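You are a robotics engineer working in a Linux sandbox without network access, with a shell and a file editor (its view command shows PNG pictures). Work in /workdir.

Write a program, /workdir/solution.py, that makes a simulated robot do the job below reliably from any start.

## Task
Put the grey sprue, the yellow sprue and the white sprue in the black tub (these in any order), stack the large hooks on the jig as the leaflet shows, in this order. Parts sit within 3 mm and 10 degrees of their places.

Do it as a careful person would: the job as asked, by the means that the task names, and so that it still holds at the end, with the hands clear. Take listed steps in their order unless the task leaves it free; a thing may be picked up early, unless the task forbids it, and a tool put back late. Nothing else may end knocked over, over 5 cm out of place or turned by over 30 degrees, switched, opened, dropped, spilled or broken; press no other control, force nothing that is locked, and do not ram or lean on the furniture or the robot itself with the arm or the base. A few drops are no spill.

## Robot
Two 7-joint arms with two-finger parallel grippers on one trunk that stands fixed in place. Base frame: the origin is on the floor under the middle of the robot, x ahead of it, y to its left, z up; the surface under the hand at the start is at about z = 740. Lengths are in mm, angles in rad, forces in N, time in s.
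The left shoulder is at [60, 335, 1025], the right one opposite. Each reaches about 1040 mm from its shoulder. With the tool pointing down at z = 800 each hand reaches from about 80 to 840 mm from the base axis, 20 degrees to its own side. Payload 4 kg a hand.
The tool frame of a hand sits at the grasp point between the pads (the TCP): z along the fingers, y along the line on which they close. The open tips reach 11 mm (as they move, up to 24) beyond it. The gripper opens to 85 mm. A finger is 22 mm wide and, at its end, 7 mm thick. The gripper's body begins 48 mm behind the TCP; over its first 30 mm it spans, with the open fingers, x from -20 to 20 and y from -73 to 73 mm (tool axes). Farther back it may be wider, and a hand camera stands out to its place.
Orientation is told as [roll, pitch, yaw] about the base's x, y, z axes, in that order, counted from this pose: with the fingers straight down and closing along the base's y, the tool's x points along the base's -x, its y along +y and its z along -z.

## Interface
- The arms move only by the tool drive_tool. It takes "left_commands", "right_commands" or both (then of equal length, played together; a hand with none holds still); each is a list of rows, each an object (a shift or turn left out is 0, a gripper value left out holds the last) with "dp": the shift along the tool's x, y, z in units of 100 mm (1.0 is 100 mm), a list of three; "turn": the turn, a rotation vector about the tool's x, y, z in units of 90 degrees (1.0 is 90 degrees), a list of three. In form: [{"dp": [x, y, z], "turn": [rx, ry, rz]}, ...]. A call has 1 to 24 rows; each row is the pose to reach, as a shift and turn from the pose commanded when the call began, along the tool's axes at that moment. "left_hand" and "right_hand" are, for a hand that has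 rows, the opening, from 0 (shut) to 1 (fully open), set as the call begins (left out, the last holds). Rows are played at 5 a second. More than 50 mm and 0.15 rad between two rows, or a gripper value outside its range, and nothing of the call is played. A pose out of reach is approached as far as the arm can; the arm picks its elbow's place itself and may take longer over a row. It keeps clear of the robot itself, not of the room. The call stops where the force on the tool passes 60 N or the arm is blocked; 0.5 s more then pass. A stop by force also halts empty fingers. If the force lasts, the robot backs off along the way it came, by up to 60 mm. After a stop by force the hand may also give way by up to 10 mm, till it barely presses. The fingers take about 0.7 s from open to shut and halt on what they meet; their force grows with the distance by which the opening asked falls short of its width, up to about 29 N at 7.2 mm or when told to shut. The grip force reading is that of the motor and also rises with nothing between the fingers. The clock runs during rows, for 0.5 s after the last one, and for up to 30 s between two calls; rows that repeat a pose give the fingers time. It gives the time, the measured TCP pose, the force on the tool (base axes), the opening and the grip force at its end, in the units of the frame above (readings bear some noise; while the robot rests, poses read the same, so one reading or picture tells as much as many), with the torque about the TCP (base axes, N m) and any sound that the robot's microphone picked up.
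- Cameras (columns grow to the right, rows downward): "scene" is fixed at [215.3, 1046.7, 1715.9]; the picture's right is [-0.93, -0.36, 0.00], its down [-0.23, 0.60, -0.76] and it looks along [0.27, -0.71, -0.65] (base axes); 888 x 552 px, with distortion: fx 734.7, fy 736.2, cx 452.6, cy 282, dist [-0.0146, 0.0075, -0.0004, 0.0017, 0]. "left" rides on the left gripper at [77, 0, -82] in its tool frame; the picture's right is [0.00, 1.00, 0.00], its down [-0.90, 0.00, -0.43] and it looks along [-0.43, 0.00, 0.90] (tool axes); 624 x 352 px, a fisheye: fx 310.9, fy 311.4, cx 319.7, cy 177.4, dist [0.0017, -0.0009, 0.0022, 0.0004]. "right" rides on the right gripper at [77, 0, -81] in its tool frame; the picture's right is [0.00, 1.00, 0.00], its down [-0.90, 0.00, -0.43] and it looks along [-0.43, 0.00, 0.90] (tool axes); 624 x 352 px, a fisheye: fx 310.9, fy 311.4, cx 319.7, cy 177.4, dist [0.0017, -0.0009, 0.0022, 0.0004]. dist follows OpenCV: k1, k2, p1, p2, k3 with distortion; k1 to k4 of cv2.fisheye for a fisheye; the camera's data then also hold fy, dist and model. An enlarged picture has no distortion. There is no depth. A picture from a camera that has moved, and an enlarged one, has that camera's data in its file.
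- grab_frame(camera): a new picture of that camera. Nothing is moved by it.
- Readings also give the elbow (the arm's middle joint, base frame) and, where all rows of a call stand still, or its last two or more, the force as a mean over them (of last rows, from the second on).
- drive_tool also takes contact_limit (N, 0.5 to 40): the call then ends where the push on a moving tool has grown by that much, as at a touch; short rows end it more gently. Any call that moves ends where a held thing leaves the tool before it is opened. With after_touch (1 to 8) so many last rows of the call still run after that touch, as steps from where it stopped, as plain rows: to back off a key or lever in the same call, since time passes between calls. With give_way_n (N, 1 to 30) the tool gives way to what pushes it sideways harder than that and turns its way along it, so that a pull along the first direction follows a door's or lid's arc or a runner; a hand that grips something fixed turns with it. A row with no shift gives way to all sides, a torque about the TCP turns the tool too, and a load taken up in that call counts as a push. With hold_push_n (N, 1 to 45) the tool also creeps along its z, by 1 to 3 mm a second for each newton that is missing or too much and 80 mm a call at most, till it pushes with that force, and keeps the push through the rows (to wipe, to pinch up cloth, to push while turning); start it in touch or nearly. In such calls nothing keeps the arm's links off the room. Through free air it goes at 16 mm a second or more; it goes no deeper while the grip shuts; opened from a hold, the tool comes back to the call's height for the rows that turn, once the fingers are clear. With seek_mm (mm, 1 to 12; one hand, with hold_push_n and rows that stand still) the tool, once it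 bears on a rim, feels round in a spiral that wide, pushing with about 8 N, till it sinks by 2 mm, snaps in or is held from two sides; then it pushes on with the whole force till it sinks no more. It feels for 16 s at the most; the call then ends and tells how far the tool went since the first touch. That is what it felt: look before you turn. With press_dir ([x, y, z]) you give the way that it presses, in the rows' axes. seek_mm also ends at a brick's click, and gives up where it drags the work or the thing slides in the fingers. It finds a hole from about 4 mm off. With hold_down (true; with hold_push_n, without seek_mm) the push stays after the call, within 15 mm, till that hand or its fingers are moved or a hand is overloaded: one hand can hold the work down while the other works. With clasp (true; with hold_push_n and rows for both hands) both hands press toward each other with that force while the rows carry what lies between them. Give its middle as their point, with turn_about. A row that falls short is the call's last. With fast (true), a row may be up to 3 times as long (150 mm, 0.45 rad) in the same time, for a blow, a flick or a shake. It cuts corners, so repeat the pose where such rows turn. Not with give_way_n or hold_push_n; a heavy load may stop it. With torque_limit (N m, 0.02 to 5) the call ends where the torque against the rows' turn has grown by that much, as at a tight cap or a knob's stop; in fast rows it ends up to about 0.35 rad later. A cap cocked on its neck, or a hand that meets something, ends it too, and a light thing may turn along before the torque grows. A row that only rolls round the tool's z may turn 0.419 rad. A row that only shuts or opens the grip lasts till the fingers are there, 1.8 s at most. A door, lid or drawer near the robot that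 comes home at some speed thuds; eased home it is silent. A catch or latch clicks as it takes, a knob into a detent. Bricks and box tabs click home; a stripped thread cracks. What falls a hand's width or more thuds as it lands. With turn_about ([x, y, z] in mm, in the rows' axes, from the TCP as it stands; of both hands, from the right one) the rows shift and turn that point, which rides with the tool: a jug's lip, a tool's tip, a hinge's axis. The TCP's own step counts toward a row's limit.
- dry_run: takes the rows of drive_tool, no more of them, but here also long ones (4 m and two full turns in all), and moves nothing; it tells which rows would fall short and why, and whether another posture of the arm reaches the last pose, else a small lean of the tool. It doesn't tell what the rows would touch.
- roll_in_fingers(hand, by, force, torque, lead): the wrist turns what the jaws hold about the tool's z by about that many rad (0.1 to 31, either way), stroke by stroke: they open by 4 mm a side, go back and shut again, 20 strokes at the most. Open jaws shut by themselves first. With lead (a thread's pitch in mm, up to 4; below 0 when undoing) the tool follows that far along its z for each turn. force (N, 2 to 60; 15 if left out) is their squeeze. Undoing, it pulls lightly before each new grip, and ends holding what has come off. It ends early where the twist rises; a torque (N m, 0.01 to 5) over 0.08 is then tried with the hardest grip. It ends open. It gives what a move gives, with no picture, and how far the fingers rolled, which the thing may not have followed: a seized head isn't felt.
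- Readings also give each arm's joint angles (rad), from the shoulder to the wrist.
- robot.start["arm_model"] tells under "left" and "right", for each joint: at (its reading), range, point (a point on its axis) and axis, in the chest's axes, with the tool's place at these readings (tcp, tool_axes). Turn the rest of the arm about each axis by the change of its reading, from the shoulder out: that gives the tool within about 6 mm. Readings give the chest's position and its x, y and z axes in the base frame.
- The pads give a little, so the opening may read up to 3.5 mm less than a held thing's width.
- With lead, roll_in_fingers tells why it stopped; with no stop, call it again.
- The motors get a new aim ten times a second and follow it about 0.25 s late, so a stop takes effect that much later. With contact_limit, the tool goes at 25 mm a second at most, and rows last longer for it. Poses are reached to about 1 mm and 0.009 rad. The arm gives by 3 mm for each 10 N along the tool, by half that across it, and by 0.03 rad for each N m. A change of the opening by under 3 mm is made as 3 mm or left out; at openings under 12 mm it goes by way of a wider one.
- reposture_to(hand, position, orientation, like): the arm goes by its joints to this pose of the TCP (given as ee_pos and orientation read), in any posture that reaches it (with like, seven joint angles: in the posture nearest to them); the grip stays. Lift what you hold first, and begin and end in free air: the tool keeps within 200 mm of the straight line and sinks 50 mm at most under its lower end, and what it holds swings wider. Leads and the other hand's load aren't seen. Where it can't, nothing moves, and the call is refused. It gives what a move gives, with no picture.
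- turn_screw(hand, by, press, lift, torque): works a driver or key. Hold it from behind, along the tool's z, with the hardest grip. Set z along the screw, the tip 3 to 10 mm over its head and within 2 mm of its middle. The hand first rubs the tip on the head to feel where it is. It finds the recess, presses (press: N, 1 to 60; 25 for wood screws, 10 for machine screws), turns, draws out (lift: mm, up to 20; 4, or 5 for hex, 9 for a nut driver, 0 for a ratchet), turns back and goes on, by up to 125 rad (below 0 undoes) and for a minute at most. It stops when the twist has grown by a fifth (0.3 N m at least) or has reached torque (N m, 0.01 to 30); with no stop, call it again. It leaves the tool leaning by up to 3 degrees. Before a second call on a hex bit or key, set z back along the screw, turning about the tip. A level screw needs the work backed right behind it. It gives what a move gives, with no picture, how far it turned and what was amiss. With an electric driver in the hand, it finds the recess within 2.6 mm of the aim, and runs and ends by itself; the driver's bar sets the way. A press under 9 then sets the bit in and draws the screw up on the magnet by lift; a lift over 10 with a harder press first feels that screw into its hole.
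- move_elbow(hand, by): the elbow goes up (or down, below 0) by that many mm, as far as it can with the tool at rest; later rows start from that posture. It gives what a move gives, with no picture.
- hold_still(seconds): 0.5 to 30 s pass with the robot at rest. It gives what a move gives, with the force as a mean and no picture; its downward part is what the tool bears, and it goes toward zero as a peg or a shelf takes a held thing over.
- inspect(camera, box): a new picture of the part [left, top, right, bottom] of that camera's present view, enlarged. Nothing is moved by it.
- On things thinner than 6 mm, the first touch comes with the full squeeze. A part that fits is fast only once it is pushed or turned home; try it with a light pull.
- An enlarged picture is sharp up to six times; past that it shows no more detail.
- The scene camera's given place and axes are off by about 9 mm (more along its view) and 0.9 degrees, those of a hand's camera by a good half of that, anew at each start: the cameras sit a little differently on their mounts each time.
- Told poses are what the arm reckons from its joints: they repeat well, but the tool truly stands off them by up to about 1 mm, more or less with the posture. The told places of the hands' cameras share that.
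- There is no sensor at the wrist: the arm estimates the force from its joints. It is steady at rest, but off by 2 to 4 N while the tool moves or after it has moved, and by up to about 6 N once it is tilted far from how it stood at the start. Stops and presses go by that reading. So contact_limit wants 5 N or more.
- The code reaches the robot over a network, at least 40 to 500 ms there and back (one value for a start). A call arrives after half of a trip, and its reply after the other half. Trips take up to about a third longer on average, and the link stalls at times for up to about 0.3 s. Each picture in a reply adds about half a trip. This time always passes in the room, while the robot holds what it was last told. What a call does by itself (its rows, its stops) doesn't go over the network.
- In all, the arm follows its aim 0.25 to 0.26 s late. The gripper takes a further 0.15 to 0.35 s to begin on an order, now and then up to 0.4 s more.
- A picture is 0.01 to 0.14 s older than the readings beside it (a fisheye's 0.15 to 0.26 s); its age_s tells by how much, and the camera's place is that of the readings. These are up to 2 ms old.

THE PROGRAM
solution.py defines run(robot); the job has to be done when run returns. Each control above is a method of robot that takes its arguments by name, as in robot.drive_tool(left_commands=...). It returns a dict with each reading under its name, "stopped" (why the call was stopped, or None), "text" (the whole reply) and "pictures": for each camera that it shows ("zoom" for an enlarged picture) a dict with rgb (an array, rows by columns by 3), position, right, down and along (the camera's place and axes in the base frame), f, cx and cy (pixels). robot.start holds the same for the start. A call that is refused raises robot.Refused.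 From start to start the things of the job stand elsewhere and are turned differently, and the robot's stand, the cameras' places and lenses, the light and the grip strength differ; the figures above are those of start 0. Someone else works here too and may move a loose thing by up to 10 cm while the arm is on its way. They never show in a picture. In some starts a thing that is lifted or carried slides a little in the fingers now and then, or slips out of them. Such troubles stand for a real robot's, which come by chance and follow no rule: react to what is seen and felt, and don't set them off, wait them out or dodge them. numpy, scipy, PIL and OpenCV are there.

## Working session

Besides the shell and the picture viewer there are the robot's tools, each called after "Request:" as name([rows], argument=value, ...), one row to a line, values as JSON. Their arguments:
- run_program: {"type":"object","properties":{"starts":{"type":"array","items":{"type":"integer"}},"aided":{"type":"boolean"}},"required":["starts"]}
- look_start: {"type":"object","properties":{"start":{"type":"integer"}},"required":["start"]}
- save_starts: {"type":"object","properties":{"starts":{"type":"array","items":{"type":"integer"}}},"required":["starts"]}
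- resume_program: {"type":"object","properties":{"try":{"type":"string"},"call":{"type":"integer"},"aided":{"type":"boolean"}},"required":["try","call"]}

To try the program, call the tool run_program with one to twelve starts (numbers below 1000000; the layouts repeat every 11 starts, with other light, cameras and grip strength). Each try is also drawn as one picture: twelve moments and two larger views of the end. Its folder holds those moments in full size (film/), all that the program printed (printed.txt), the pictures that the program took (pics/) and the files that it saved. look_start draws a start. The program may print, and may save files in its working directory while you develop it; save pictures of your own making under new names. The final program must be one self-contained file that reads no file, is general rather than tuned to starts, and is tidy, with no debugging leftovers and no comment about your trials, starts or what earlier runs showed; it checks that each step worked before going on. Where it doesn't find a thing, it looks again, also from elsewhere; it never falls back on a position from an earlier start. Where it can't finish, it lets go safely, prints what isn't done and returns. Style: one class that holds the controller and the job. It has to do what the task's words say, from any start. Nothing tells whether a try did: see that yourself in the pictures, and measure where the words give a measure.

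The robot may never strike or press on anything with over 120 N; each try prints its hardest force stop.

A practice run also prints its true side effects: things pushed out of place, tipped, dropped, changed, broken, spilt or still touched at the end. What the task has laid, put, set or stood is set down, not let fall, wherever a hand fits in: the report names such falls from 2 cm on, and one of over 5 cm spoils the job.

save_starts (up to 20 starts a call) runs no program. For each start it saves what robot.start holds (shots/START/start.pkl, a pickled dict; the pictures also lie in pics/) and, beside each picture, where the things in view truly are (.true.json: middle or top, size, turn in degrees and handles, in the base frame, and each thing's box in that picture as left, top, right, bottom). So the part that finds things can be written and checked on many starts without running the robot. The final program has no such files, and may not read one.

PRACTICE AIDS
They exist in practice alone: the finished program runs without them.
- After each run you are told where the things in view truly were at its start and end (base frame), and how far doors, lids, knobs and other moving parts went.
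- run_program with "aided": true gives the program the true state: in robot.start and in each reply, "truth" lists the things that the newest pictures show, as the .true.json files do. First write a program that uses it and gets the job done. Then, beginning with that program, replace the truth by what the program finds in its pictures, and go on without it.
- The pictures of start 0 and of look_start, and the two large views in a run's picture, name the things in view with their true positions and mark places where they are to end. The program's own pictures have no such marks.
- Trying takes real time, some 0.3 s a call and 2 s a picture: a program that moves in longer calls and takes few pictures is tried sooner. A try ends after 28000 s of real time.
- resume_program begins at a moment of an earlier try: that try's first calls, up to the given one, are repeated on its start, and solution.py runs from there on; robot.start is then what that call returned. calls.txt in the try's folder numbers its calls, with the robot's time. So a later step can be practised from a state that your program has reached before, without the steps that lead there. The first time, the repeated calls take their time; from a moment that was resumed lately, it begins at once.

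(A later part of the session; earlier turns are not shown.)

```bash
            bodies += [block(tub.frame, 0, side * (y - 2), x, 4, top) for side in (-1, 1)]
        for sprue in (part for part in self.things["sprue"] if part is not but):
            bodies.append(block(sprue.frame, 0, 0, 22, 22, sprue.frame[2, 3] + SPRUE.runner))
            bodies.append(block(sprue.frame, 0, 0, 11, 11, sprue.frame[2, 3] + SPRUE.height))
        bodies += [self.body("hook", hook.frame, 1.0) for hook in self.things["hook"] if hook is not but]
        return [solid(body) for body in bodies + self.stack_bodies(0.0)]

    def easiest(self, hand, grip, frames, obstacles):
        """Of these poses of a part, the one at which the hand holds it most easily, and the cost."""
        tools = [frame @ grip.tool for frame in frames]
        costs = [self.strain(hand, tool) if tool[2, 2] < -0.3 else np.inf for tool in tools]
        for k in np.argsort(costs, kind="stable"):
            if costs[k] == np.inf:
                break
            cost = costs[k] + self.strain(hand, self.above(tools[k]))
            points = into_base(tools[k], grip.points)
            points = points[points[:, 2] < self.ceiling] + (0, 0, 1.8 * grip.shallow)
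            if cost < np.inf and gap(points, obstacles, 1.0) > 0.3 and self.clears_leaflet(tools[k]):
                return frames[k], cost
        return None, np.inf

    def plan(self, part, starts, goals, grips):
        """The easiest move of one hand that takes a part from one of its starts to one of its goals."""
        obstacles, best = self.obstacles(but=part), Record(cost=np.inf)
        for grip, hand in itertools.product(grips, SIDE):
            cost = grip.cost + 0.3 * (hand in self.parked)
            if cost < best.cost:
                start, start_cost = self.easiest(hand, grip, starts, obstacles)
                if cost + start_cost < best.cost:
                    goal, goal_cost = self.easiest(hand, grip, goals, obstacles)
                    if cost + start_cost + goal_cost < best.cost:
                        best = Record(part=part, hand=hand, grip=grip, start=start, goal=goal,
                                      cost=cost + start_cost + goal_cost, final=True)
        return best

    def free_places(self, part, on_rails):
        """Places on the rails or the bare table where a part has room, the nearest to both arms first."""
        kinds = [kind for kind in self.things if kind != "board" or not on_rails]
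        others = [solid(self.body(kind, p.frame)) for kind in kinds for p in self.things[kind] if p is not part]
        if on_rails:
            places = [into_base(board.frame, (x, side * RAIL.offset, 0))[:2] for board in self.things["board"]
                      for x in range(-90, 91, 30) for side in (-1, 1)]
        else:
            places = [np.array([x, y]) for x in range(370, 701, 30) for y in range(-420, 421, 30)]
        places.sort(key=lambda place: np.linalg.norm(place - (480, 0)))
        height, chosen = RAIL.top if on_rails else TABLE, []
        for place in places:
            roomy = gap(np.array([[*place, height + 2]]), others, 60.0) > (40 if on_rails else 52)
            if roomy and len(chosen) < 6 and all(np.linalg.norm(place - other) > 55 for other in chosen):
                chosen.append(place)
        return [level(*place, height) for place in chosen]

    def resting_poses(self, part):
        """For each free place in turn, the poses in which a part may wait there for another grip."""
        if part.kind == "sprue":
            places, offset = self.free_places(part, False), np.eye(4)
        else:
            places = self.free_places(part, True) + self.free_places(part, False)
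            face = FINGERS_DOWN if part.frame[2, 2] < 0 else np.eye(3)
            offset = pose((0, 0, HOOK_THICKNESS / 2), face) @ level(*np.negative(HOOK_BALANCE), 0)
        return [[place @ level(0, 0, 0, yaw) @ offset for yaw in TURNS] for place in places]

    def plan_relay(self, part, starts, goals, first_grips, second_grips):
        """The first of two moves, for a part that no single grip takes to its goal."""
        best, obstacles = Record(cost=np.inf), self.obstacles(but=part)
        first_grips = [grip for grip in first_grips
                       if any(self.easiest(hand, grip, starts, obstacles)[1] < np.inf for hand in SIDE)]
        for rests in self.resting_poses(part) if first_grips else []:
            for choice in [rests] if part.kind == "sprue" else [[rest] for rest in rests]:
                first = self.plan(part, starts, choice, first_grips)
                if first.cost < best.cost:
                    first.cost += self.plan(part, choice, goals, second_grips).cost + RELAY_COST
                    first.final = False
                    best = min(best, first, key=lambda move: move.cost)
            if best.cost < np.inf:
                break
        return best

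    def tub_places(self):
        spot = into_base(self.things["tub"][0].frame, (*TUB_SPOTS[self.in_tub % len(TUB_SPOTS)], 0))
        return [level(*spot[:2], TUB_FLOOR, yaw) for yaw in TURNS]

    def plan_sprue(self, sprue):
        starts = [sprue.frame @ level(0, 0, 0, yaw) for yaw in (TURNS if sprue.upright else (0, np.pi))]
        grips = sprue_grips(sprue.upright)
        move = self.plan(sprue, starts, self.tub_places(), grips)
        return move if move.cost < np.inf else self.plan_relay(sprue, starts, self.tub_places(), grips, grips)

    def next_seat(self):
        """The leaflet adds one hook to each station in every step."""
        station = int(np.argmin(self.stacked))
        return station, self.seat(station, self.stacked[station])

    def plan_hook(self, hook, relay):
        """A hook goes to the jig; an overturned one is first stood on edge, so that it topples face up."""
        overturned = hook.frame[2, 2] < 0
        grips = hook_grips(overturned)
        if overturned:
            goals = [place @ level(0, 0, 0, yaw) @ standing for place in self.free_places(hook, False)
                     for yaw in TURNS for standing in HOOK_TOPPLING]
            last_grips = [grip for grip in grips if abs(grip.lean) > 30]
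        else:
            goals = [shifted(self.next_seat()[1], z=4.0)]
            last_grips = [grip for grip in grips if -30 <= grip.lean <= 12]     # the camera sees the jig well
        move = self.plan(hook, [hook.frame], goals, last_grips)
        move.final = not overturned
        if relay and move.cost > RELAY_COST + 1 + 99 * overturned:
            move = min(move, self.plan_relay(hook, [hook.frame], goals, grips, last_grips), key=lambda m: m.cost)
        return move
EOF
cat > src/f_job.py <<'EOF'

    # ------------------------------------------------------------------ picking up and setting down

    def holding(self, hand):
        return self.opening(hand) > 1.5

    def lower(self, hand, tool, opening=None):
        """Come straight down to a pose, feeling for the last part. Tells by how much it stopped short."""
        height = max(self.aim[hand][2, 3] - tool[2, 3], 0.0)
        if self.drive(hand, [shifted(tool, z=height), shifted(tool, z=min(height, 30.0))], opening):
            self.drive(hand, [tool], careful=True)
        return self.tool(hand)[2, 3] - tool[2, 3]

    def rise(self, hand):
        return self.drive(hand, [self.above(self.aim[hand])])

    def pick(self, move):
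        """Take hold of a part and lift it. True if it is in the hand."""
        hand, grip, hook = move.hand, move.grip, move.part.kind == "hook"
        tool = move.start @ grip.tool
        if difference(self.aim[hand], tool)[1] > 0.2 or apart(self.aim[hand], tool) > 30:
            self.travel(hand, tool, grip.opening)
        swing = (tip_reach(grip.width) - tip_reach(grip.opening)) * -tool[2, 2]
        short = self.lower(hand, shifted(tool, z=-(swing + 3) * grip.shallow), grip.opening)
        if self.readings["stopped"]:        # the tips touch; they swing lower still as they shut
            self.drive(hand, [shifted(self.aim[hand], z=swing - 0.4)])
        short = self.tool(hand)[2, 3] - tool[2, 3]
        if short < (2.0 if grip.shallow else 3.5):
            width = self.grip(hand, 0)
            self.load = Record(part=move.part, grip=grip, in_hand=np.linalg.inv(self.tool(hand)) @ move.start)
            self.note("picked", hand, "short", round(short, 2), "width", width, "of", grip.width, "err", (self.tool(hand) - tool)[:3, 3].round(2))
            if abs(width - grip.width) < 3 if hook else self.holding(hand):
                self.things[move.part.kind] = [p for p in self.things[move.part.kind] if p is not move.part]
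                self.rise(hand)
                return self.holding(hand)
            self.release(hand)
        self.note("PICK FAILED", round(short, 1))
        self.failures.append((hand, tool))
        self.rise(hand)
        return False

    def release(self, hand):
        self.grip(hand, max(self.load.grip.opening, self.opening(hand) + 10))
        self.load = None
        self.rise(hand)

    def carry(self, hand, frame):
        """Bring the load over a place. True if it is still in the hand there."""
        self.travel(hand, frame @ np.linalg.inv(self.load.in_hand))
        return self.holding(hand)

    def set_down(self, hand, frame):
        """Lower the load until it stands, and let go. True if it stayed in the hand that long."""
        short = self.lower(hand, shifted(frame @ np.linalg.inv(self.load.in_hand), z=0.3))
        self.note("set down short", round(short, 2))
        held = self.holding(hand)
        self.release(hand)
        return held

    def leave(self, hand, frame):
        """Leave the load at a free place, to be taken up again."""
        part = self.load.part
        self.note("LEAVE", part.kind, frame[:3, 3].round(), np.degrees(np.arccos(frame[2, 2])).round())
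        if self.carry(hand, frame) and self.set_down(hand, frame) and tilt_of(frame) < 0.1:
            part.frame = frame
            self.things[part.kind].insert(0, part)
        else:
            self.search(hand)

    def set_aside(self, hand):
        """Put down a load that cannot go to its goal as it is held."""
        grip = Record(**{**vars(self.load.grip), "tool": np.linalg.inv(self.load.in_hand)})
        obstacles = self.obstacles()
        for height in (0, 4, 12):
            for rests in self.resting_poses(self.load.part):
                rest, _ = self.easiest(hand, grip, [shifted(r, z=height) for r in rests], obstacles)
                if rest is not None:
                    return self.leave(hand, rest)
        self.leave(hand, self.load.part.frame)

    def search(self, hand):
        """Look for a part that is not where it should be, round the place where the hand is."""
        self.note("SEARCH")
        if self.load:
            self.release(hand)
        here = self.tool(hand)
        views = self.look_round(hand, here[:3, 3])
        if not self.jig_known:
            if apart(here, self.things["tub"][0].frame) < 160:
                self.inspect_tub(hand)
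        elif apart(here, self.things["jig"][0].frame) < 160:
            self.inspect_jig(hand)
        self.gather_fallen(views, here[:2, 3] + np.array([[-160], [160]]))

    # ------------------------------------------------------------------ sprues

    def move_sprue(self):
        """Take one sprue to the tub, or nearer to it."""
        sprue = min(self.things["sprue"], key=lambda part: apart(part.frame, self.things["tub"][0].frame))
        move = self.plan_sprue(sprue)
        hand = move.hand if move.cost < np.inf else self.nearer_hand(sprue)
        middle = into_base(sprue.frame, (0, 0, SPRUE.height / 2))
        around = self.body("sprue", sprue.frame, 15)
        views = self.from_two_sides(hand, middle, 170, (120, 220), (0, -15, -30), around)
        for _ in range(2):
            seen = self.measure_sprue(views, sprue.frame) if len(views) > 1 else None
            if seen is None:
                return self.search(hand)
            sprue.frame, sprue.upright = seen.frame, seen.upright
            move = self.plan_sprue(sprue)
            if move.cost == np.inf:
                raise RuntimeError("a sprue cannot be gripped where it lies")
            hand = move.hand
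            self.note("sprue", seen.frame[:3, 3].round(1), seen.upright, move.hand, move.final, round(move.cost, 1))
            if len(views) == 2:
                self.travel(hand, move.start @ move.grip.tool, move.grip.opening + 20)
                views.append(self.look(hand, around))
        if not self.pick(move):
            self.search(hand)
        elif move.final:
            self.put_in_tub(hand)
        else:
            self.leave(hand, move.goal)

    def nearer_hand(self, part):
        return min(SIDE, key=lambda hand: np.linalg.norm(self.arms[hand].shoulder - part.frame[:3, 3]))

    def put_in_tub(self, hand):
        for _ in range(3):
            goal, _ = self.easiest(hand, self.load.grip, self.tub_places(), self.obstacles())
            if goal is None:
                break
            if not self.carry(hand, goal):
                return self.search(hand)
            tub = self.things["tub"][0]
            seen = self.fit([self.look(hand, self.body("tub", tub.frame, 15))], "tub", tub.frame, 8.0, spread=5.0)
            self.note("tub", seen.shown.round(2), seen.match.round(2), (seen.frame - tub.frame)[:3, 3].round(1))
            if seen.match > 0.6 and apart(seen.frame, tub.frame) < 6:
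                self.set_down(hand, goal)
                return self.inspect_tub(hand)
            self.note("TUB LOST")
            self.look_round(hand, tub.frame[:3, 3])
        self.set_aside(hand)

    # ------------------------------------------------------------------ hooks

    def choose_hook(self):
        """The next move: hooks that lie loose on the jig are cleared first, else the easiest is taken."""
        blocking = [hook for hook in self.things["hook"] if self.on_jig(hook)]
        hooks = blocking or self.things["hook"]
        for relay in (False, True):
            move = min((self.plan_hook(hook, relay) for hook in hooks), key=lambda move: move.cost)
            if move.cost < (np.inf if relay else RELAY_COST + 1):
                return move
        raise RuntimeError("a hook cannot be gripped where it lies")

    def move_hook(self):
        """Take one hook to the jig, or nearer to it."""
        move = self.choose_hook()
        hand, hook = move.hand, move.part
        self.travel(hand, move.start @ move.grip.tool, FULL_OPENING)
        view = self.without(self.look(hand, self.body("hook", hook.frame, 15)), self.stack_bodies())
        seen = self.fit([view], "hook", hook.frame, 4.0, lift=1.0, lean=0.03)
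        self.note("hook", seen.frame[:3, 3].round(1), "moved", (seen.frame - hook.frame)[:3, 3].round(1), "tilt", np.degrees(np.arccos(seen.frame[2, 2])).round(1), seen.shown.round(2), seen.match.round(2))
        if seen.match < 0.7 or seen.shown < 0.25:
            self.failures.append((hand, move.start @ move.grip.tool))
            return self.search(hand)
        hook.frame = seen.frame
        if tilt_of(seen.frame) < 0.04:
            hook.frame = level(*seen.frame[:3, 3], yaw_of(seen.frame))
            hook.frame[:3, 1:3] *= np.sign(seen.frame[2, 2])
        move = self.plan_hook(hook, relay=not move.final)
        if move.cost == np.inf:
            return
        self.note("plan", move.hand, move.final, move.grip.width, move.grip.lean, move.grip.shallow, round(move.cost, 1))
        if not self.pick(move):
            self.search(move.hand)
        elif move.final:
            self.put_on_jig(move.hand)
        else:
            self.leave(move.hand, move.goal)

    def sight_load(self, hand, view):
        """Measure how the hook sits in the fingers, in which it may have slid or swung."""
        tool = self.tool(hand)
        expected = tool @ self.load.in_hand
        best = self.fit([view], "hook", expected, 3.0, 1.0, 0.05)
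        if best.match < 0.75:
            least = best.shown + 0.1
            for x, z, swing in itertools.product((0, -6, 6), (0, 4), (0, -0.3, 0.3, -0.6, 0.6)):
                rotation = turned(swing * tool[:3, 1]) @ expected[:3, :3]
                guess = pose(expected[:3, 3] + tool[:3, :3] @ (x, 0, z), rotation)
                seen = self.fit([view], "hook", guess, 4.0, 4.0, 0.2)
                if seen.shown > max(least, best.shown) and seen.match > 0.75:
                    best = seen
        self.note("held" if difference(best.frame, expected)[0] < 2.5 and best.match > 0.7 else "SLID", best.shown.round(2), best.match.round(2), ((best.frame - expected)[:3, 3] @ tool[:3, :3]).round(1), np.degrees(turn_of(best.frame @ np.linalg.inv(expected)) @ tool[:3, :3]).round(1), self.opening(hand))
        if best.match > 0.6:
            self.load.in_hand = np.linalg.inv(tool) @ best.frame
        return best.match > 0.6

    def sight_jig(self, hand, view):
        """Measure the jig past the held hook. True if it stands about where it stood."""
        jig = self.things["jig"][0]
        view = self.without(view, [self.body("hook", self.tool(hand) @ self.load.in_hand, 1)])
        guess = level(*jig.frame[:2, 3], TABLE + PLATE[2] / 2, yaw_of(jig.frame))
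        plate = self.fit([view], "jig", guess, 4.0, 0.7, spread=1.0)
        self.note("plate", plate.shown.round(2), plate.match.round(2), into_frame(jig.frame, plate.frame[:3, 3]).round(2), plate.frame[:3, 3].round(2), np.degrees(yaw_of(plate.frame)).round(2))
        if plate.match < 0.7 or plate.shown < 0.2 or apart(plate.frame, jig.frame) > 4:
            return False
        jig.frame = plate.frame
        return True

    def thread(self, hand):
        """Lower the held hook over blade and pin. True if it gets down to the stack."""
        station, seat = self.next_seat()
        tool = seat @ np.linalg.inv(self.load.in_hand)
        entry = shifted(tool, z=BLADE.height + 2.5 - self.stacked[station] * HOOK_THICKNESS)
        over = shifted(entry, z=self.aim[hand][2, 3] - entry[2, 3])
        lowest = into_base(tool, self.load.grip.points)[:, 2].min()
        tool = shifted(tool, z=max(0.0, seat[2, 3] - HOOK_THICKNESS / 2 - lowest) + 1.0)
        if not self.drive(hand, [over, entry], careful=True):
            return False
        self.note("entry off", ((self.tool(hand) - entry)[:3, 3] @ seat[:3, :3]).round(2))
        if abs((self.tool(hand) - entry)[:3, 3] @ seat[:3, 1]) > 0.4:
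            self.drive(hand, [entry], careful=True)
        if self.holding(hand):
            self.drive(hand, [tool], careful=True)
        self.note("threaded; off", ((self.tool(hand) - tool)[:3, 3] @ seat[:3, :3]).round(2), self.readings[hand + "_ft_force"])
        return self.tool(hand)[2, 3] - tool[2, 3] < 4.0

    def put_on_jig(self, hand):
        for _ in range(4):
            if self.strain(hand, self.above(self.next_seat()[1] @ np.linalg.inv(self.load.in_hand))) == np.inf:
                break
            if not self.carry(hand, self.next_seat()[1]):
                return self.search(hand)
            jig = self.things["jig"][0]
            held = self.body("hook", self.tool(hand) @ self.load.in_hand, 8)
            view = self.look(hand, np.vstack([self.body("jig", jig.frame, 5), held]))
            if not self.sight_load(hand, view):
                break
            if not self.sight_jig(hand, view):
                self.note("JIG LOST")
                self.inspect_jig(hand)
            elif self.thread(hand):
                self.release(hand)
                return self.inspect_jig(hand)
            if not self.holding(hand):
                return self.search(hand)
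        self.set_aside(hand)

    # ------------------------------------------------------------------ the job

    def clear_sprues(self):
        surveys = self.surveys
        for _ in range(20):
            if self.things["sprue"]:
                self.move_sprue()
            elif self.in_tub >= SPRUE.count or self.surveys > surveys + 2:
                break
            else:
                self.note("SURVEY")
                self.survey()

    def stack_hooks(self):
        self.inspect_jig(self.nearer_hand(self.things["jig"][0]))
        surveys = self.surveys
        for _ in range(45):
            if min(self.stacked) >= STACK or self.surveys > surveys + 4:
                break
            if self.things["hook"]:
                self.move_hook()
            else:
                self.note("SURVEY")
                views = self.survey()
                self.inspect_jig(self.nearer_hand(self.things["jig"][0]))
                self.gather_fallen(views)

    def work(self):
        self.survey()
        self.clear_sprues()
        self.stack_hooks()
        for hand in SIDE:
            self.park(hand)
        self.note("END", self.in_tub, self.stacked)
EOF
python3 - <<'EOF'
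s=open('/workdir/src/a_head.py').read()
s=s.replace('''def tip_reach(opening):''','''HOOK_TOPPLING = [pose((0, 0, 31), turned((0, tilt, 0))) for tilt in np.radians([-74, 74])]


def tip_reach(opening):''').replace("15))]\n\n\nHOOK_TOPPLING","15))]\nHOOK_TOPPLING")
open('/workdir/src/a_head.py','w').write(s)
s=open('/workdir/src/c_vision.py').read()
s=s.replace('''    def stack_bodies(self):
        return [np.vstack([self.body("hook", self.seat(station, layer), 1.5)''','''    def stack_bodies(self, slack=1.5):
        return [np.vstack([self.body("hook", self.seat(station, layer), slack)''')
s=s.replace('''            return into_base(frame, corners((-SPRUE.radius,) * 2 + (0,), (SPRUE.radius,) * 2 + (SPRUE.height,)))''','''            half = SPRUE.radius + slack
            return into_base(frame, corners((-half, -half, 0), (half, half, SPRUE.height)))''')
open('/workdir/src/c_vision.py','w').write(s)
EOF
dev/build.sh x2; python3 -m pyflakes solution.py 2>&1 | head
```

```text
built
python3.13: No module named pyflakes
```

Request:
run_program(starts=[3], aided=true)

```text
start 3: the program ran to its end; ended at 333 s after 155 calls; force stops 0; side effects: none; picture: runs/013_start3/film.png
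truly, at the start (base frame, mm): grey sprue middle [504.0, 203.0, 751.0], turned 43.0 degrees; black tub top [769.0, -216.0, 744.0], turned -87.0 degrees; yellow sprue middle [445.0, 1.0, 751.0], turned 147.0 degrees; white sprue middle [828.0, 208.0, 751.0], turned -69.0 degrees; counting jig middle [746.0, 67.0, 762.0], turned 23.0 degrees; large hook middle [604.0, 414.0, 753.0], turned -96.0 degrees; large hook middle [607.0, 328.0, 753.0], turned -158.0 degrees; large hook middle [611.0, 256.0, 753.0], turned 111.0 degrees; large hook middle [713.0, 263.0, 753.0], turned -82.0 degrees; large hook middle [685.0, 351.0, 753.0], turned 98.0 degrees; large hook middle [534.0, -149.0, 753.0], turned -2.0 degrees; large hook middle [549.0, -230.0, 753.0], turned 6.0 degrees; large hook middle [567.0, -313.0, 753.0], turned -11.0 degrees; large hook middle [609.0, -147.0, 753.0], turned 170.0 degrees; large hook middle [631.0, -213.0, 753.0], turned 19.0 degrees; cooling board middle [588.0, -230.0, 746.0], turned -79.0 degrees
truly, at the end (base frame, mm): grey sprue middle [755.0, -225.0, 755.0], turned 12.0 degrees; black tub top [769.0, -216.0, 744.0], turned -87.0 degrees; yellow sprue middle [779.0, -243.0, 755.0], turned -154.0 degrees; white sprue middle [772.0, -179.0, 755.0], turned -94.0 degrees; counting jig middle [746.0, 67.0, 762.0], turned 23.0 degrees; large hook middle [695.0, 288.0, 752.0], turned -70.0 degrees; large hook middle [607.0, 328.0, 753.0], turned -158.0 degrees; large hook middle [611.0, 256.0, 753.0], turned 111.0 degrees; large hook middle [707.0, 51.0, 755.0], turned 23.0 degrees; large hook middle [789.0, 87.0, 755.0], turned 23.0 degrees; large hook middle [534.0, -149.0, 753.0], turned -2.0 degrees; large hook middle [549.0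, -230.0, 753.0], turned 6.0 degrees; large hook middle [567.0, -313.0, 753.0], turned -11.0 degrees; large hook middle [609.0, -147.0, 753.0], turned 170.0 degrees; large hook middle [631.0, -213.0, 753.0], turned 19.0 degrees; leaflet middle [965.0, 112.0, 873.0], turned -90.0 degrees
Traceback (most recent call last):
  File "solution.py", line 1456, in run
    main(job)
    ~~~~^^^^^
  File "solution.py", line 1464, in main
    job.work()
    ~~~~~~~~^^
  File "solution.py", line 1411, in work
    self.stack_hooks()
    ~~~~~~~~~~~~~~~~^^
  File "solution.py", line 1401, in stack_hooks
    self.move_hook()
    ~~~~~~~~~~~~~~^^
  File "solution.py", line 1288, in move_hook
    move = self.choose_hook()
  File "solution.py", line 1284, in choose_hook
    raise RuntimeError("a hook cannot be gripped where it lies")
RuntimeError: a hook cannot be gripped where it lies

[129] STOP ): the held thing left the tool; the commanded ; [130 t274] SLID 0.05 0.2 [0.6 1.4 0.3] [  7.4  -0.  -16.4] 9.6; [130 t274] LEAVE hook [ 647. -283.  754.] 0.0; [131 t278] SEARCH
```

```bash
cd /workdir && ls && wc -l src/*.py dev/*.py && cat src/a_head.py src/b_motion.py
```

```text
dev
pics
runs
shots
solution.py
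src
start0
   297 src/a_head.py
   149 src/b_motion.py
   396 src/c_vision.py
   156 src/d_survey.py
   131 src/e_plan.py
   285 src/f_job.py
    41 dev/base.py
    47 dev/dbg.py
    22 dev/e1.py
    28 dev/e2.py
    39 dev/e3.py
    22 dev/e4.py
    31 dev/e5.py
    21 dev/m1.py
    62 dev/m2.py
    55 dev/m3.py
    25 dev/m4.py
    27 dev/m5.py
    14 dev/mont.py
    30 dev/off.py
    32 dev/t1.py
    16 dev/t2.py
    21 dev/t3.py
    14 dev/t4.py
    19 dev/t5.py
    31 dev/t6.py
     8 dev/t7.py
    13 dev/t8.py
    31 dev/vis.py
    18 dev/x1.py
     3 dev/x2.py
    15 dev/x3.py
  2099 total
"""Put three sprues in the tub, then stack ten hooks on the counting jig, five to a station.

Everything is found with the two hand cameras, by fitting the parts' outlines to enlarged
pictures. Lengths are in mm, angles in rad; a pose is a 4 x 4 matrix in the base frame.
"""
import functools
import itertools
from types import SimpleNamespace as Record

import cv2
import numpy as np
from scipy import ndimage, optimize
from scipy.spatial import ConvexHull
from scipy.spatial.transform import Rotation

# The robot.
SIDE = {"left": 1, "right": -1}
FINGERS_DOWN = np.diag([-1.0, 1.0, -1.0])
FULL_OPENING = 85.0
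PAD_WIDTH = 22.0
TOUCH = 7.0                 # N, the push that ends a careful move
REACH_RESERVE = 8.0         # a planned pose leaves the arm this far from stretched
WRIST_BEND = np.radians(110.0)
TWIST_RESERVE = np.radians(30.0)
PARKING = (330.0, 480.0)
TURNS = np.radians(np.arange(0, 360, 30))
RELAY_COST = 3.0

# The table and the heights over it at which the hands work.
TABLE = 740.0
WORK_AREA = np.array([[280.0, -620.0], [1020.0, 760.0]])
SAFE = TABLE + 54.0         # fingertips and loads cross the table above this
OVERVIEW = TABLE + 280.0

# The parts, each in a frame at the middle of its body.
HOOK_OUTLINE = np.array([
    (17.0, -23.7), (18.4, -22.3), (19.35, -19.5), (19.45, -15.95), (19.05, -14.0), (17.5, -12.05),
    (15.2, -11.1), (-10.65, -4.9), (-11.95, -4.1), (-12.5, -3.3), (-12.75, -1.8), (-12.55, 17.3),
    (-12.0, 18.6), (-11.15, 19.15), (-5.6, 21.45), (-4.6, 21.65), (-3.15, 21.4), (1.9, 19.15),
    (2.7, 18.6), (3.45, 17.3), (4.3, 12.9), (3.85, 11.75), (1.3, 10.05), (0.8, 8.7), (2.05, 6.25),
    (2.9, 5.7), (3.85, 5.6), (4.8, 5.9), (8.3, 7.9), (9.4, 8.95), (10.0, 10.3), (10.05, 11.8),
    (8.65, 20.2), (8.1, 21.6), (7.15, 22.75), (5.85, 23.55), (-2.0, 26.8), (-3.95, 27.25),
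    (-5.45, 27.15), (-6.9, 26.75), (-14.85, 23.7), (-16.2, 23.0), (-17.4, 21.45), (-17.75, 19.5),
    (-19.5, -22.55), (-19.15, -24.5), (-18.75, -25.4), (-17.25, -26.8), (-15.3, -27.25),
    (-14.3, -27.25), (14.6, -24.45)])
HOOK_SLOT = np.array([
    (-11.75, -18.5), (-11.1, -19.3), (-10.6, -19.4), (11.0, -19.4), (12.2, -18.9), (12.7, -17.5),
    (12.2, -16.1), (11.0, -15.6), (-10.6, -15.6), (-11.1, -15.7), (-11.75, -16.5)])
HOOK_THICKNESS = 3.0
HOOK_MARKS = np.array([(-17.0, -25.0, 0.0), (17.0, -20.0, 0.0), (-4.0, 25.0, 0.0)])
HOOK_BALANCE = (-3.9, -5.0)
HOOK_PINCHES = (Record(at=(-2.45, 0.65), yaw=np.radians(5.5), width=53.3, cost=0.0),
                Record(at=(0.15, -15.0), yaw=np.radians(-92.35), width=38.7, cost=0.6))
PLATE = (180.0, 85.0, 14.0)
STATIONS = ((-42.7, 0.15), (47.3, 0.15))         # where the hooks' middles belong on the plate
BLADE = Record(at=(0.5, -17.5), half=(10.2, 0.8), height=25.0)     # placed in a hook's frame
PIN = Record(at=(-4.7, 14.2), half=(5.4, 5.4), height=30.0)
STACK = 5
BOARD = (250.0, 170.0, 3.0)
RAIL = Record(offset=42.5, half=(120.0, 9.0), top=TABLE + 12.0)
TUB = (150.0, 110.0, 39.0)
TUB_FLOOR = TABLE + 4.0
TUB_SPOTS = ((-36.0, -12.0), (36.0, -12.0), (0.0, 15.0))
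SPRUE = Record(count=3, radius=29.0, height=22.0, length=85.0, runner=3.0, stalk=5.0)
LEAFLET_SECTION = ((-4.0, 0.0), (152.0, 270.0), (220.0, 270.0), (220.0, 0.0))    # behind its foot, up


def pose(position=(0, 0, 0), rotation=np.eye(3)):
    result = np.eye(4)
    result[:3, :3], result[:3, 3] = rotation, position
    return result


def turned(vector):
    return Rotation.from_rotvec(vector).as_matrix()


def turn_of(rotation):
    return Rotation.from_matrix(rotation[:3, :3]).as_rotvec()


def level(x, y, z, yaw=0.0):
    return pose((x, y, z), turned((0, 0, yaw)))


def yaw_of(frame):
    return np.arctan2(frame[1, 0], frame[0, 0])


def tilt_of(frame):
    return np.arccos(min(1.0, abs(frame[2, 2])))


def shifted(frame, x=0.0, y=0.0, z=0.0):
    return pose((x, y, z)) @ frame


def into_base(frame, points):
    return np.asarray(points) @ frame[:3, :3].T + frame[:3, 3]


def into_frame(frame, points):
    return (np.asarray(points) - frame[:3, 3]) @ frame[:3, :3]


def unit(vectors):
    return vectors / np.maximum(np.linalg.norm(vectors, axis=-1, keepdims=True), 1e-9)


def apart(a, b):
    """Distance between two poses, seen from above."""
    return np.linalg.norm(a[:2, 3] - b[:2, 3])


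def difference(a, b):
    """Distance and angle between two poses."""
    return np.linalg.norm(b[:3, 3] - a[:3, 3]), np.linalg.norm(turn_of(np.linalg.inv(a) @ b))


def between(a, b, share):
    turn = turned(share * turn_of(np.linalg.inv(a) @ b))
    return pose(a[:3, 3] + share * (b[:3, 3] - a[:3, 3]), a[:3, :3] @ turn)


def in_steps(path):
    """The poses of a path after its first, filled in so that each makes one row of a call."""
    steps = []
    for a, b in zip(path, path[1:]):
        count = int(max(np.divide(difference(a, b), (47.0, 0.14)))) + 1
        steps += [between(a, b, (k + 1) / count) for k in range(count)]
    return steps


def corners(low, high):
    return np.array(list(itertools.product(*zip(low, high))), float)


def solid(points):
    """A convex obstacle, from its corners."""
    return Record(corners=points, low=points.min(0), high=points.max(0), planes=ConvexHull(points).equations)


def gap(points, solids, enough=10.0):
    """About how far the points keep from the obstacles; below zero if one is inside."""
    least = enough
    for obstacle in solids:
        near = points[((points > obstacle.low - enough) & (points < obstacle.high + enough)).all(1)]
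        if len(near):
            least = min(least, (near @ obstacle.planes[:, :3].T + obstacle.planes[:, 3]).max(1).min())
    return least


def disc(radius):
    return cv2.getStructuringElement(cv2.MORPH_ELLIPSE, (2 * int(max(1, round(radius))) + 1,) * 2)


def rectangle(length, width, cut):
    """Outline of a rectangle with cut corners."""
    x, y = length / 2, width / 2
    half = np.array([(x, cut - y), (x, y - cut), (x - cut, y), (cut - x, y)])
    return np.vstack([half, -half])


def prism(loops, height, bevel, spacing, cell, channel):
    """A flat part: its outline and holes (all anticlockwise), with points and normals along them."""
    points, normals = [], []
    for index, loop in enumerate(loops):
        for a, b in zip(loop, np.roll(loop, -1, axis=0)):
            count = int(round(np.linalg.norm(b - a) / spacing))
            points += [a + (b - a) * (k + 0.5) / count for k in range(count)]
            normals += [unit((b - a)[::-1] * (1, -1)) * (-1 if index else 1)] * count
    return Record(loops=loops, height=height, bevel=bevel, cell=cell, channel=channel,
                  radius=np.linalg.norm(loops[0], axis=1).max(),
                  points=np.pad(points, ((0, 0), (0, 1))), normals=np.pad(normals, ((0, 0), (0, 1))))


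SHAPES = {
    "hook": prism([HOOK_OUTLINE, HOOK_SLOT], HOOK_THICKNESS, 0.3, 1.2, 1.5, "dark"),
    "jig": prism([rectangle(*PLATE[:2], 0.7)], PLATE[2], 1.0, 2.5, 4.0, "yellow"),
    "tub": prism([rectangle(*TUB[:2], 7.0)], TUB[2], 1.0, 4.0, 4.0, "not red"),
    "board": prism([rectangle(*BOARD[:2], 0.5)], BOARD[2], 0.5, 5.0, 5.0, "light"),
}


HALF_TURNS = [turned((0, 0, yaw)) for yaw in np.radians(np.arange(0, 180, 5))]
HOOK_LEVEL = [turned((0, 0, yaw)) @ face for yaw in np.radians(np.arange(0, 360, 10))
              for face in (np.eye(3), FINGERS_DOWN)]
HOOK_ANYHOW = HOOK_LEVEL + [turned(tilt * np.array([np.cos(way), np.sin(way), 0])) @ turned((0, 0, yaw))
                            for tilt in np.radians([25, 50, 75, 105, 130, 155])
                            for way in np.radians(np.arange(0, 360, 45)) for yaw in np.radians(np.arange(0, 360, 15))]
HOOK_TOPPLING = [pose((0, 0, 31), turned((0, tilt, 0))) for tilt in np.radians([-74, 74])]


def tip_reach(opening):
    """How far the fingertips stand beyond the TCP: they swing forward as they close."""
    return 57.15 * np.sqrt(1 - (opening / 114.3 - 0.089) ** 2) - 32.45


def hand_boxes(opening):
    """The hand as boxes in the tool frame: first the fingers, then body, cameras and wrist."""
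    y, z = opening / 2, tip_reach(opening)
    finger = [((-11, y, z - 38), (11, y + 7, z)), ((-9, y + 7, z - 44), (9, y + 14, z - 5)),
              ((-14, y, -48), (14, y + 31, z - 39))]
    finger += [((a[0], -b[1], a[2]), (b[0], -a[1], b[2])) for a, b in finger]
    return finger + [((-20, -73, -110), (20, 73, -48)), ((-58, -18, -118), (-30, 18, -68)),
                     ((66, -16, -112), (106, 16, -70)), ((-46, -48, -240), (86, 48, -100))]


@functools.lru_cache(maxsize=None)
def hand_points(opening):
    """Points all over the hand's surface, closest together on the fingers."""
    cloud = []
    for index, (low, high) in enumerate(hand_boxes(opening)):
        spacing = 5 if index < 6 else 9
        axes = [np.linspace(a, b, int(np.ceil((b - a) / spacing)) + 1) for a, b in zip(low, high)]
        grid = np.stack(np.meshgrid(*axes), -1).reshape(-1, 3)
        cloud.append(grid[(np.isclose(grid, low) | np.isclose(grid, high)).any(1)])
    return np.vstack(cloud)


HAND_CORNERS = np.vstack([corners(*box) for opening in (0.0, FULL_OPENING) for box in hand_boxes(opening)])


def leaning(yaw, lean):
    """Fingers down, leaning about the jaw line; a positive lean lowers the camera."""
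    return turned((0, 0, yaw)) @ turned((0, -lean, 0)) @ FINGERS_DOWN


def heading(tool):
    return np.arctan2(-tool[0, 1], tool[1, 1])


def pinch(width, lean, rise):
    """Tool pose about a grip point, jaws along y, leaning about y.

    The point lies midway across the pads, `rise` above their lowest corner.
    """
    angle = max(abs(lean), 1e-6)
    sin, cos, tan = np.sin(angle), np.cos(angle), np.tan(angle)
    middle = (min(rise / tan, PAD_WIDTH / cos - rise * tan) - rise * tan) / 2
    tip = np.array([np.sign(lean) * (PAD_WIDTH / 2 * cos - middle), 0, PAD_WIDTH / 2 * sin - rise])
    rotation = leaning(0, lean)
    return pose(tip - rotation[:, 2] * tip_reach(width), rotation)


def grip_at(frame, width, opening, lean, rise, cost, shallow):
    """A way to hold a part: the tool's pose in the part's frame, and the room that the hand needs.

    A shallow grip is made with the fingertips on whatever the part lies on.
    """
    return Record(tool=frame @ pinch(width, np.radians(lean), rise), width=width, opening=opening, lean=lean,
                  points=np.vstack([hand_points(width), hand_points(opening)]), shallow=shallow,
                  cost=cost + abs(lean) / 15)


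@functools.lru_cache(maxsize=None)
def hook_grips(overturned):
    """Across the hook's length or across its foot; the deeper the pads reach, the better."""
    face = pose(rotation=FINGERS_DOWN if overturned else np.eye(3))
    grips = [grip_at(level(*way.at, 0, way.yaw + flip) @ face, way.width, way.width + 12, lean, rise,
                     way.cost + shallow * (1.5 + abs(lean) / 10), shallow)
             for way in HOOK_PINCHES for flip in (0, np.pi) for lean in (-54, -42, *range(-30, 37, 6))
             for rise, shallow in ((4.5, False), (1.5, True))]
    return sorted(grips, key=lambda grip: grip.cost)


@functools.lru_cache(maxsize=None)
def sprue_grips(upright):
    """By the stalk, just over the runner, or from end to end if the sprue has tipped."""
    width, opening, lowest = (SPRUE.stalk, 28.0, SPRUE.runner + 2) if upright else (44.0, 64.0, 1.5)
    grips = [grip_at(level(0, 0, lowest + extra + 7), width, opening, lean, 7, extra / 3, False)
             for extra in (0, 3, 6, 9, 12) for lean in range(0, -37, -6)]
    return sorted(grips, key=lambda grip: grip.cost)


class Job:
    """Drives the arms, reads the pictures and does the job."""

    def __init__(self, robot):
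        self.robot = robot
        self.readings = dict(robot.start)
        self.aim = {hand: self.tool(hand) for hand in SIDE}
        self.lens = {hand: robot.start["pictures"][hand] for hand in SIDE}
        self.camera_on_tool = {hand: np.linalg.inv(self.tool(hand)) @ self.told_camera(self.lens[hand])
                               for hand in SIDE}
        self.mount_error = {}
        self.arms = {hand: self.measure_arm(hand) for hand in SIDE}
        self.parked = set()
        self.ceiling = SAFE
        self.surveys = self.rounds = 0
        self.jig_known = False
        self.things = {kind: [] for kind in ("jig", "tub", "board", "hook", "sprue")}
        self.leaflet = None
        self.failures = []
        self.load = None
        self.in_tub = 0
        self.stacked = [0] * len(STATIONS)

    # ------------------------------------------------------------------ moving

    def tool(self, hand):
        rotation = Rotation.from_euler("xyz", self.readings[hand + "_orientation"]).as_matrix()
        return pose(self.readings[hand + "_ee_pos"], rotation @ FINGERS_DOWN)

    def opening(self, hand):
        return self.readings[hand + "_width"]

    def measure_arm(self, hand):
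        model = self.robot.start["arm_model"][hand]
        shoulder, elbow, wrist = (np.array(model["point"][k]) for k in (1, 3, 5))
        chest = pose(self.readings["chest position"], np.transpose(self.readings["chest axes"]))
        return Record(shoulder=into_base(chest, shoulder), upper=np.linalg.norm(elbow - shoulder),
                      fore=np.linalg.norm(wrist - elbow), hand=np.linalg.norm(wrist - model["tcp"]))

    def bearing(self, hand, point):
        x, y, _ = point - self.arms[hand].shoulder
        return np.arctan2(y, x)

    def twist(self, hand, tool):
        """Turn of the last joint, from its stop, at which the camera faces the arm's own shoulder."""
        wrist = into_base(tool, (0, 0, -self.arms[hand].hand))
        return SIDE[hand] * (heading(tool) - self.bearing(hand, wrist)) % (2 * np.pi)

    def stretch(self, hand, tool):
        """Cost of reaching a pose with the elbow up; infinite where the arm cannot."""
        arm = self.arms[hand]
        span = into_base(tool, (0, 0, -arm.hand)) - arm.shoulder
        distance = np.linalg.norm(span)
        spare = arm.upper + arm.fore - REACH_RESERVE - distance
        if spare < 0 or distance < 260:
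            return np.inf
        along = (distance ** 2 + arm.upper ** 2 - arm.fore ** 2) / (2 * distance)
        up = unit(np.cross(span, np.cross((0, 0, 1), span)))
        forearm = unit(span - along * unit(span) - np.sqrt(arm.upper ** 2 - along ** 2) * up)
        bend = np.arccos(forearm @ tool[:3, 2])
        if bend > WRIST_BEND:
            return np.inf
        return max(0, 1 - spare / 25) + max(0, 1 - bend / 0.35) + max(0, 1 - (distance - 260) / 100)

    def strain(self, hand, tool):
        """Cost of a pose for the whole arm; infinite where it cannot take it."""
        to_stop = np.pi - abs(self.twist(hand, tool) - np.pi)
        if to_stop < TWIST_RESERVE:
            return np.inf
        failed = sum(who == hand and apart(tool, where) < 20 and difference(tool, where)[1] < 0.4
                     for who, where in self.failures)
        return self.stretch(hand, tool) + max(0, 1.0 - to_stop) + 2.0 * failed

    def drive(self, hand, path, opening=None, careful=False):
        """Take the tool through these poses. True if it got to the last of them."""
        self.parked.discard(hand)
        options = {"contact_limit": TOUCH} if careful else {}
        if opening is not None:
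            options[hand + "_hand"] = min(opening / FULL_OPENING, 1.0)
        goal = path[-1]
        path = [*path, goal, goal]                  # the arm comes to rest before the next picture
        while path:
            start = self.aim[hand]
            if all(difference(start, step)[1] < 0.006 for step in path):     # any turn costs accuracy
                path = [pose(step[:3, 3], start[:3, :3]) for step in path]
            steps = in_steps([start, *path])
            steps, path = steps[:24], steps[24:]
            rows = [{"dp": (row[:3, 3] / 100).tolist(), "turn": (turn_of(row) / (np.pi / 2)).tolist()}
                    for row in np.linalg.inv(start) @ steps]
            reply = self.robot.drive_tool(**{hand + "_commands": rows}, **options)
            self.readings.update(reply)
            tool = self.tool(hand)
            distance, angle = difference(steps[-1], tool)
            if reply["stopped"] or distance > 3 or angle > 0.02:
                self.aim[hand] = tool
            else:
                share = min(1.0, 0.4 + difference(start, tool)[0] / 150)
                self.aim[hand] = pose(between(steps[-1], tool, share)[:3, 3], between(steps[-1], tool, 0.3)[:3, :3])
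            if reply["stopped"]:
                return False
        distance, angle = difference(goal, tool)
        return distance < 4 and angle < 0.04

    def grip(self, hand, opening):
        """Open or shut the fingers where they are, and tell the opening that results."""
        rows = [{"dp": [0, 0, 0], "turn": [0, 0, 0]}] * 6
        self.readings.update(self.robot.drive_tool(
            **{hand + "_commands": rows, hand + "_hand": min(opening / FULL_OPENING, 1.0)}))
        return self.opening(hand)

    def above(self, tool):
        """The pose raised until the hand and its load clear everything that lies on the table."""
        lowest = into_base(tool, HAND_CORNERS)[:, 2].min()
        if self.load:
            lowest = min(lowest, self.body(self.load.part.kind, tool @ self.load.in_hand)[:, 2].min() + 4)
        return shifted(tool, z=max(0.0, self.ceiling - lowest))

    def clears_leaflet(self, tool):
        return self.leaflet is None or gap(into_base(tool, hand_points(FULL_OPENING)), [self.leaflet]) > 6

    def crossing(self, hand, start, goal):
        """Poses from one raised pose to another: in reach, off the leaflet, never past the twist's stop."""
        twist = np.pi - self.readings[hand + "_joint angles"][6]
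        twist += (self.twist(hand, start) - twist + np.pi) % (2 * np.pi) - np.pi
        bearings = [self.bearing(hand, into_base(end, (0, 0, -self.arms[hand].hand))) for end in (start, goal)]
        swing = SIDE[hand] * (self.twist(hand, goal) - twist) + bearings[1] - bearings[0]
        unswung = pose(goal[:3, 3], turned((0, 0, -swing)) @ goal[:3, :3])
        distance, angle = difference(start, unswung)
        count = int(max(distance / 42, np.hypot(angle, swing) / 0.13)) + 1
        path = []
        for share in np.arange(1, count) / count:
            step = between(start, unswung, share)
            step = self.above(pose(step[:3, 3], turned((0, 0, share * swing)) @ step[:3, :3]))
            inward = unit((self.arms[hand].shoulder - step[:3, 3])[:2])
            tries = (shifted(step, *(inward * pull)) for pull in range(0, 300, 6))
            path.append(next((t for t in tries if self.stretch(hand, t) < np.inf and self.clears_leaflet(t)), step))
        return path + [goal]

    def travel(self, hand, goal, opening=None):
        """Rise and cross to a pose over the goal, with the other arm out of the way."""
        start, goal = self.above(self.aim[hand]), self.above(goal)
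        for other in SIDE:
            if other != hand:
                self.park(other)
        rise = [start] if difference(start, self.aim[hand])[0] > 1 else []
        arrived = self.drive(hand, rise + self.crossing(hand, start, goal), opening)
        if not arrived and not self.readings["stopped"]:
            self.failures.append((hand, goal))
        return arrived

    def park(self, hand):
        if hand not in self.parked:
            start = self.above(self.aim[hand])
            goal = pose((PARKING[0], SIDE[hand] * PARKING[1], OVERVIEW), leaning(SIDE[hand] * np.pi / 2, 0))
            self.drive(hand, [start] + self.crossing(hand, start, goal))
            self.parked.add(hand)

    def face(self, hand, target, distance, twists, leans):
        """Turn the hand's camera on a point, at the easiest of these twists and leans (degrees)."""
        camera = self.camera_on_tool[hand]
        inward = unit((self.arms[hand].shoulder - target)[:2])
        options = []
        for pull, twist, lean in itertools.product((0, 40, 80), np.radians(twists), np.radians(leans)):
            rotation = leaning(self.bearing(hand, target) + SIDE[hand] * twist, lean)
            tool = pose(target - rotation @ into_base(camera, (0, 0, distance)), rotation)
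            tool = self.above(shifted(tool, *(inward * pull)))
            options.append((self.strain(hand, tool) + 0.02 * len(options) + pull / 60, tool))
        options.sort(key=lambda option: option[0])
        possible = (tool for cost, tool in options if cost < np.inf and self.clears_leaflet(tool))
        opening = None if self.load else FULL_OPENING
        return any(self.travel(hand, tool, opening) for tool in itertools.islice(possible, 2))
```

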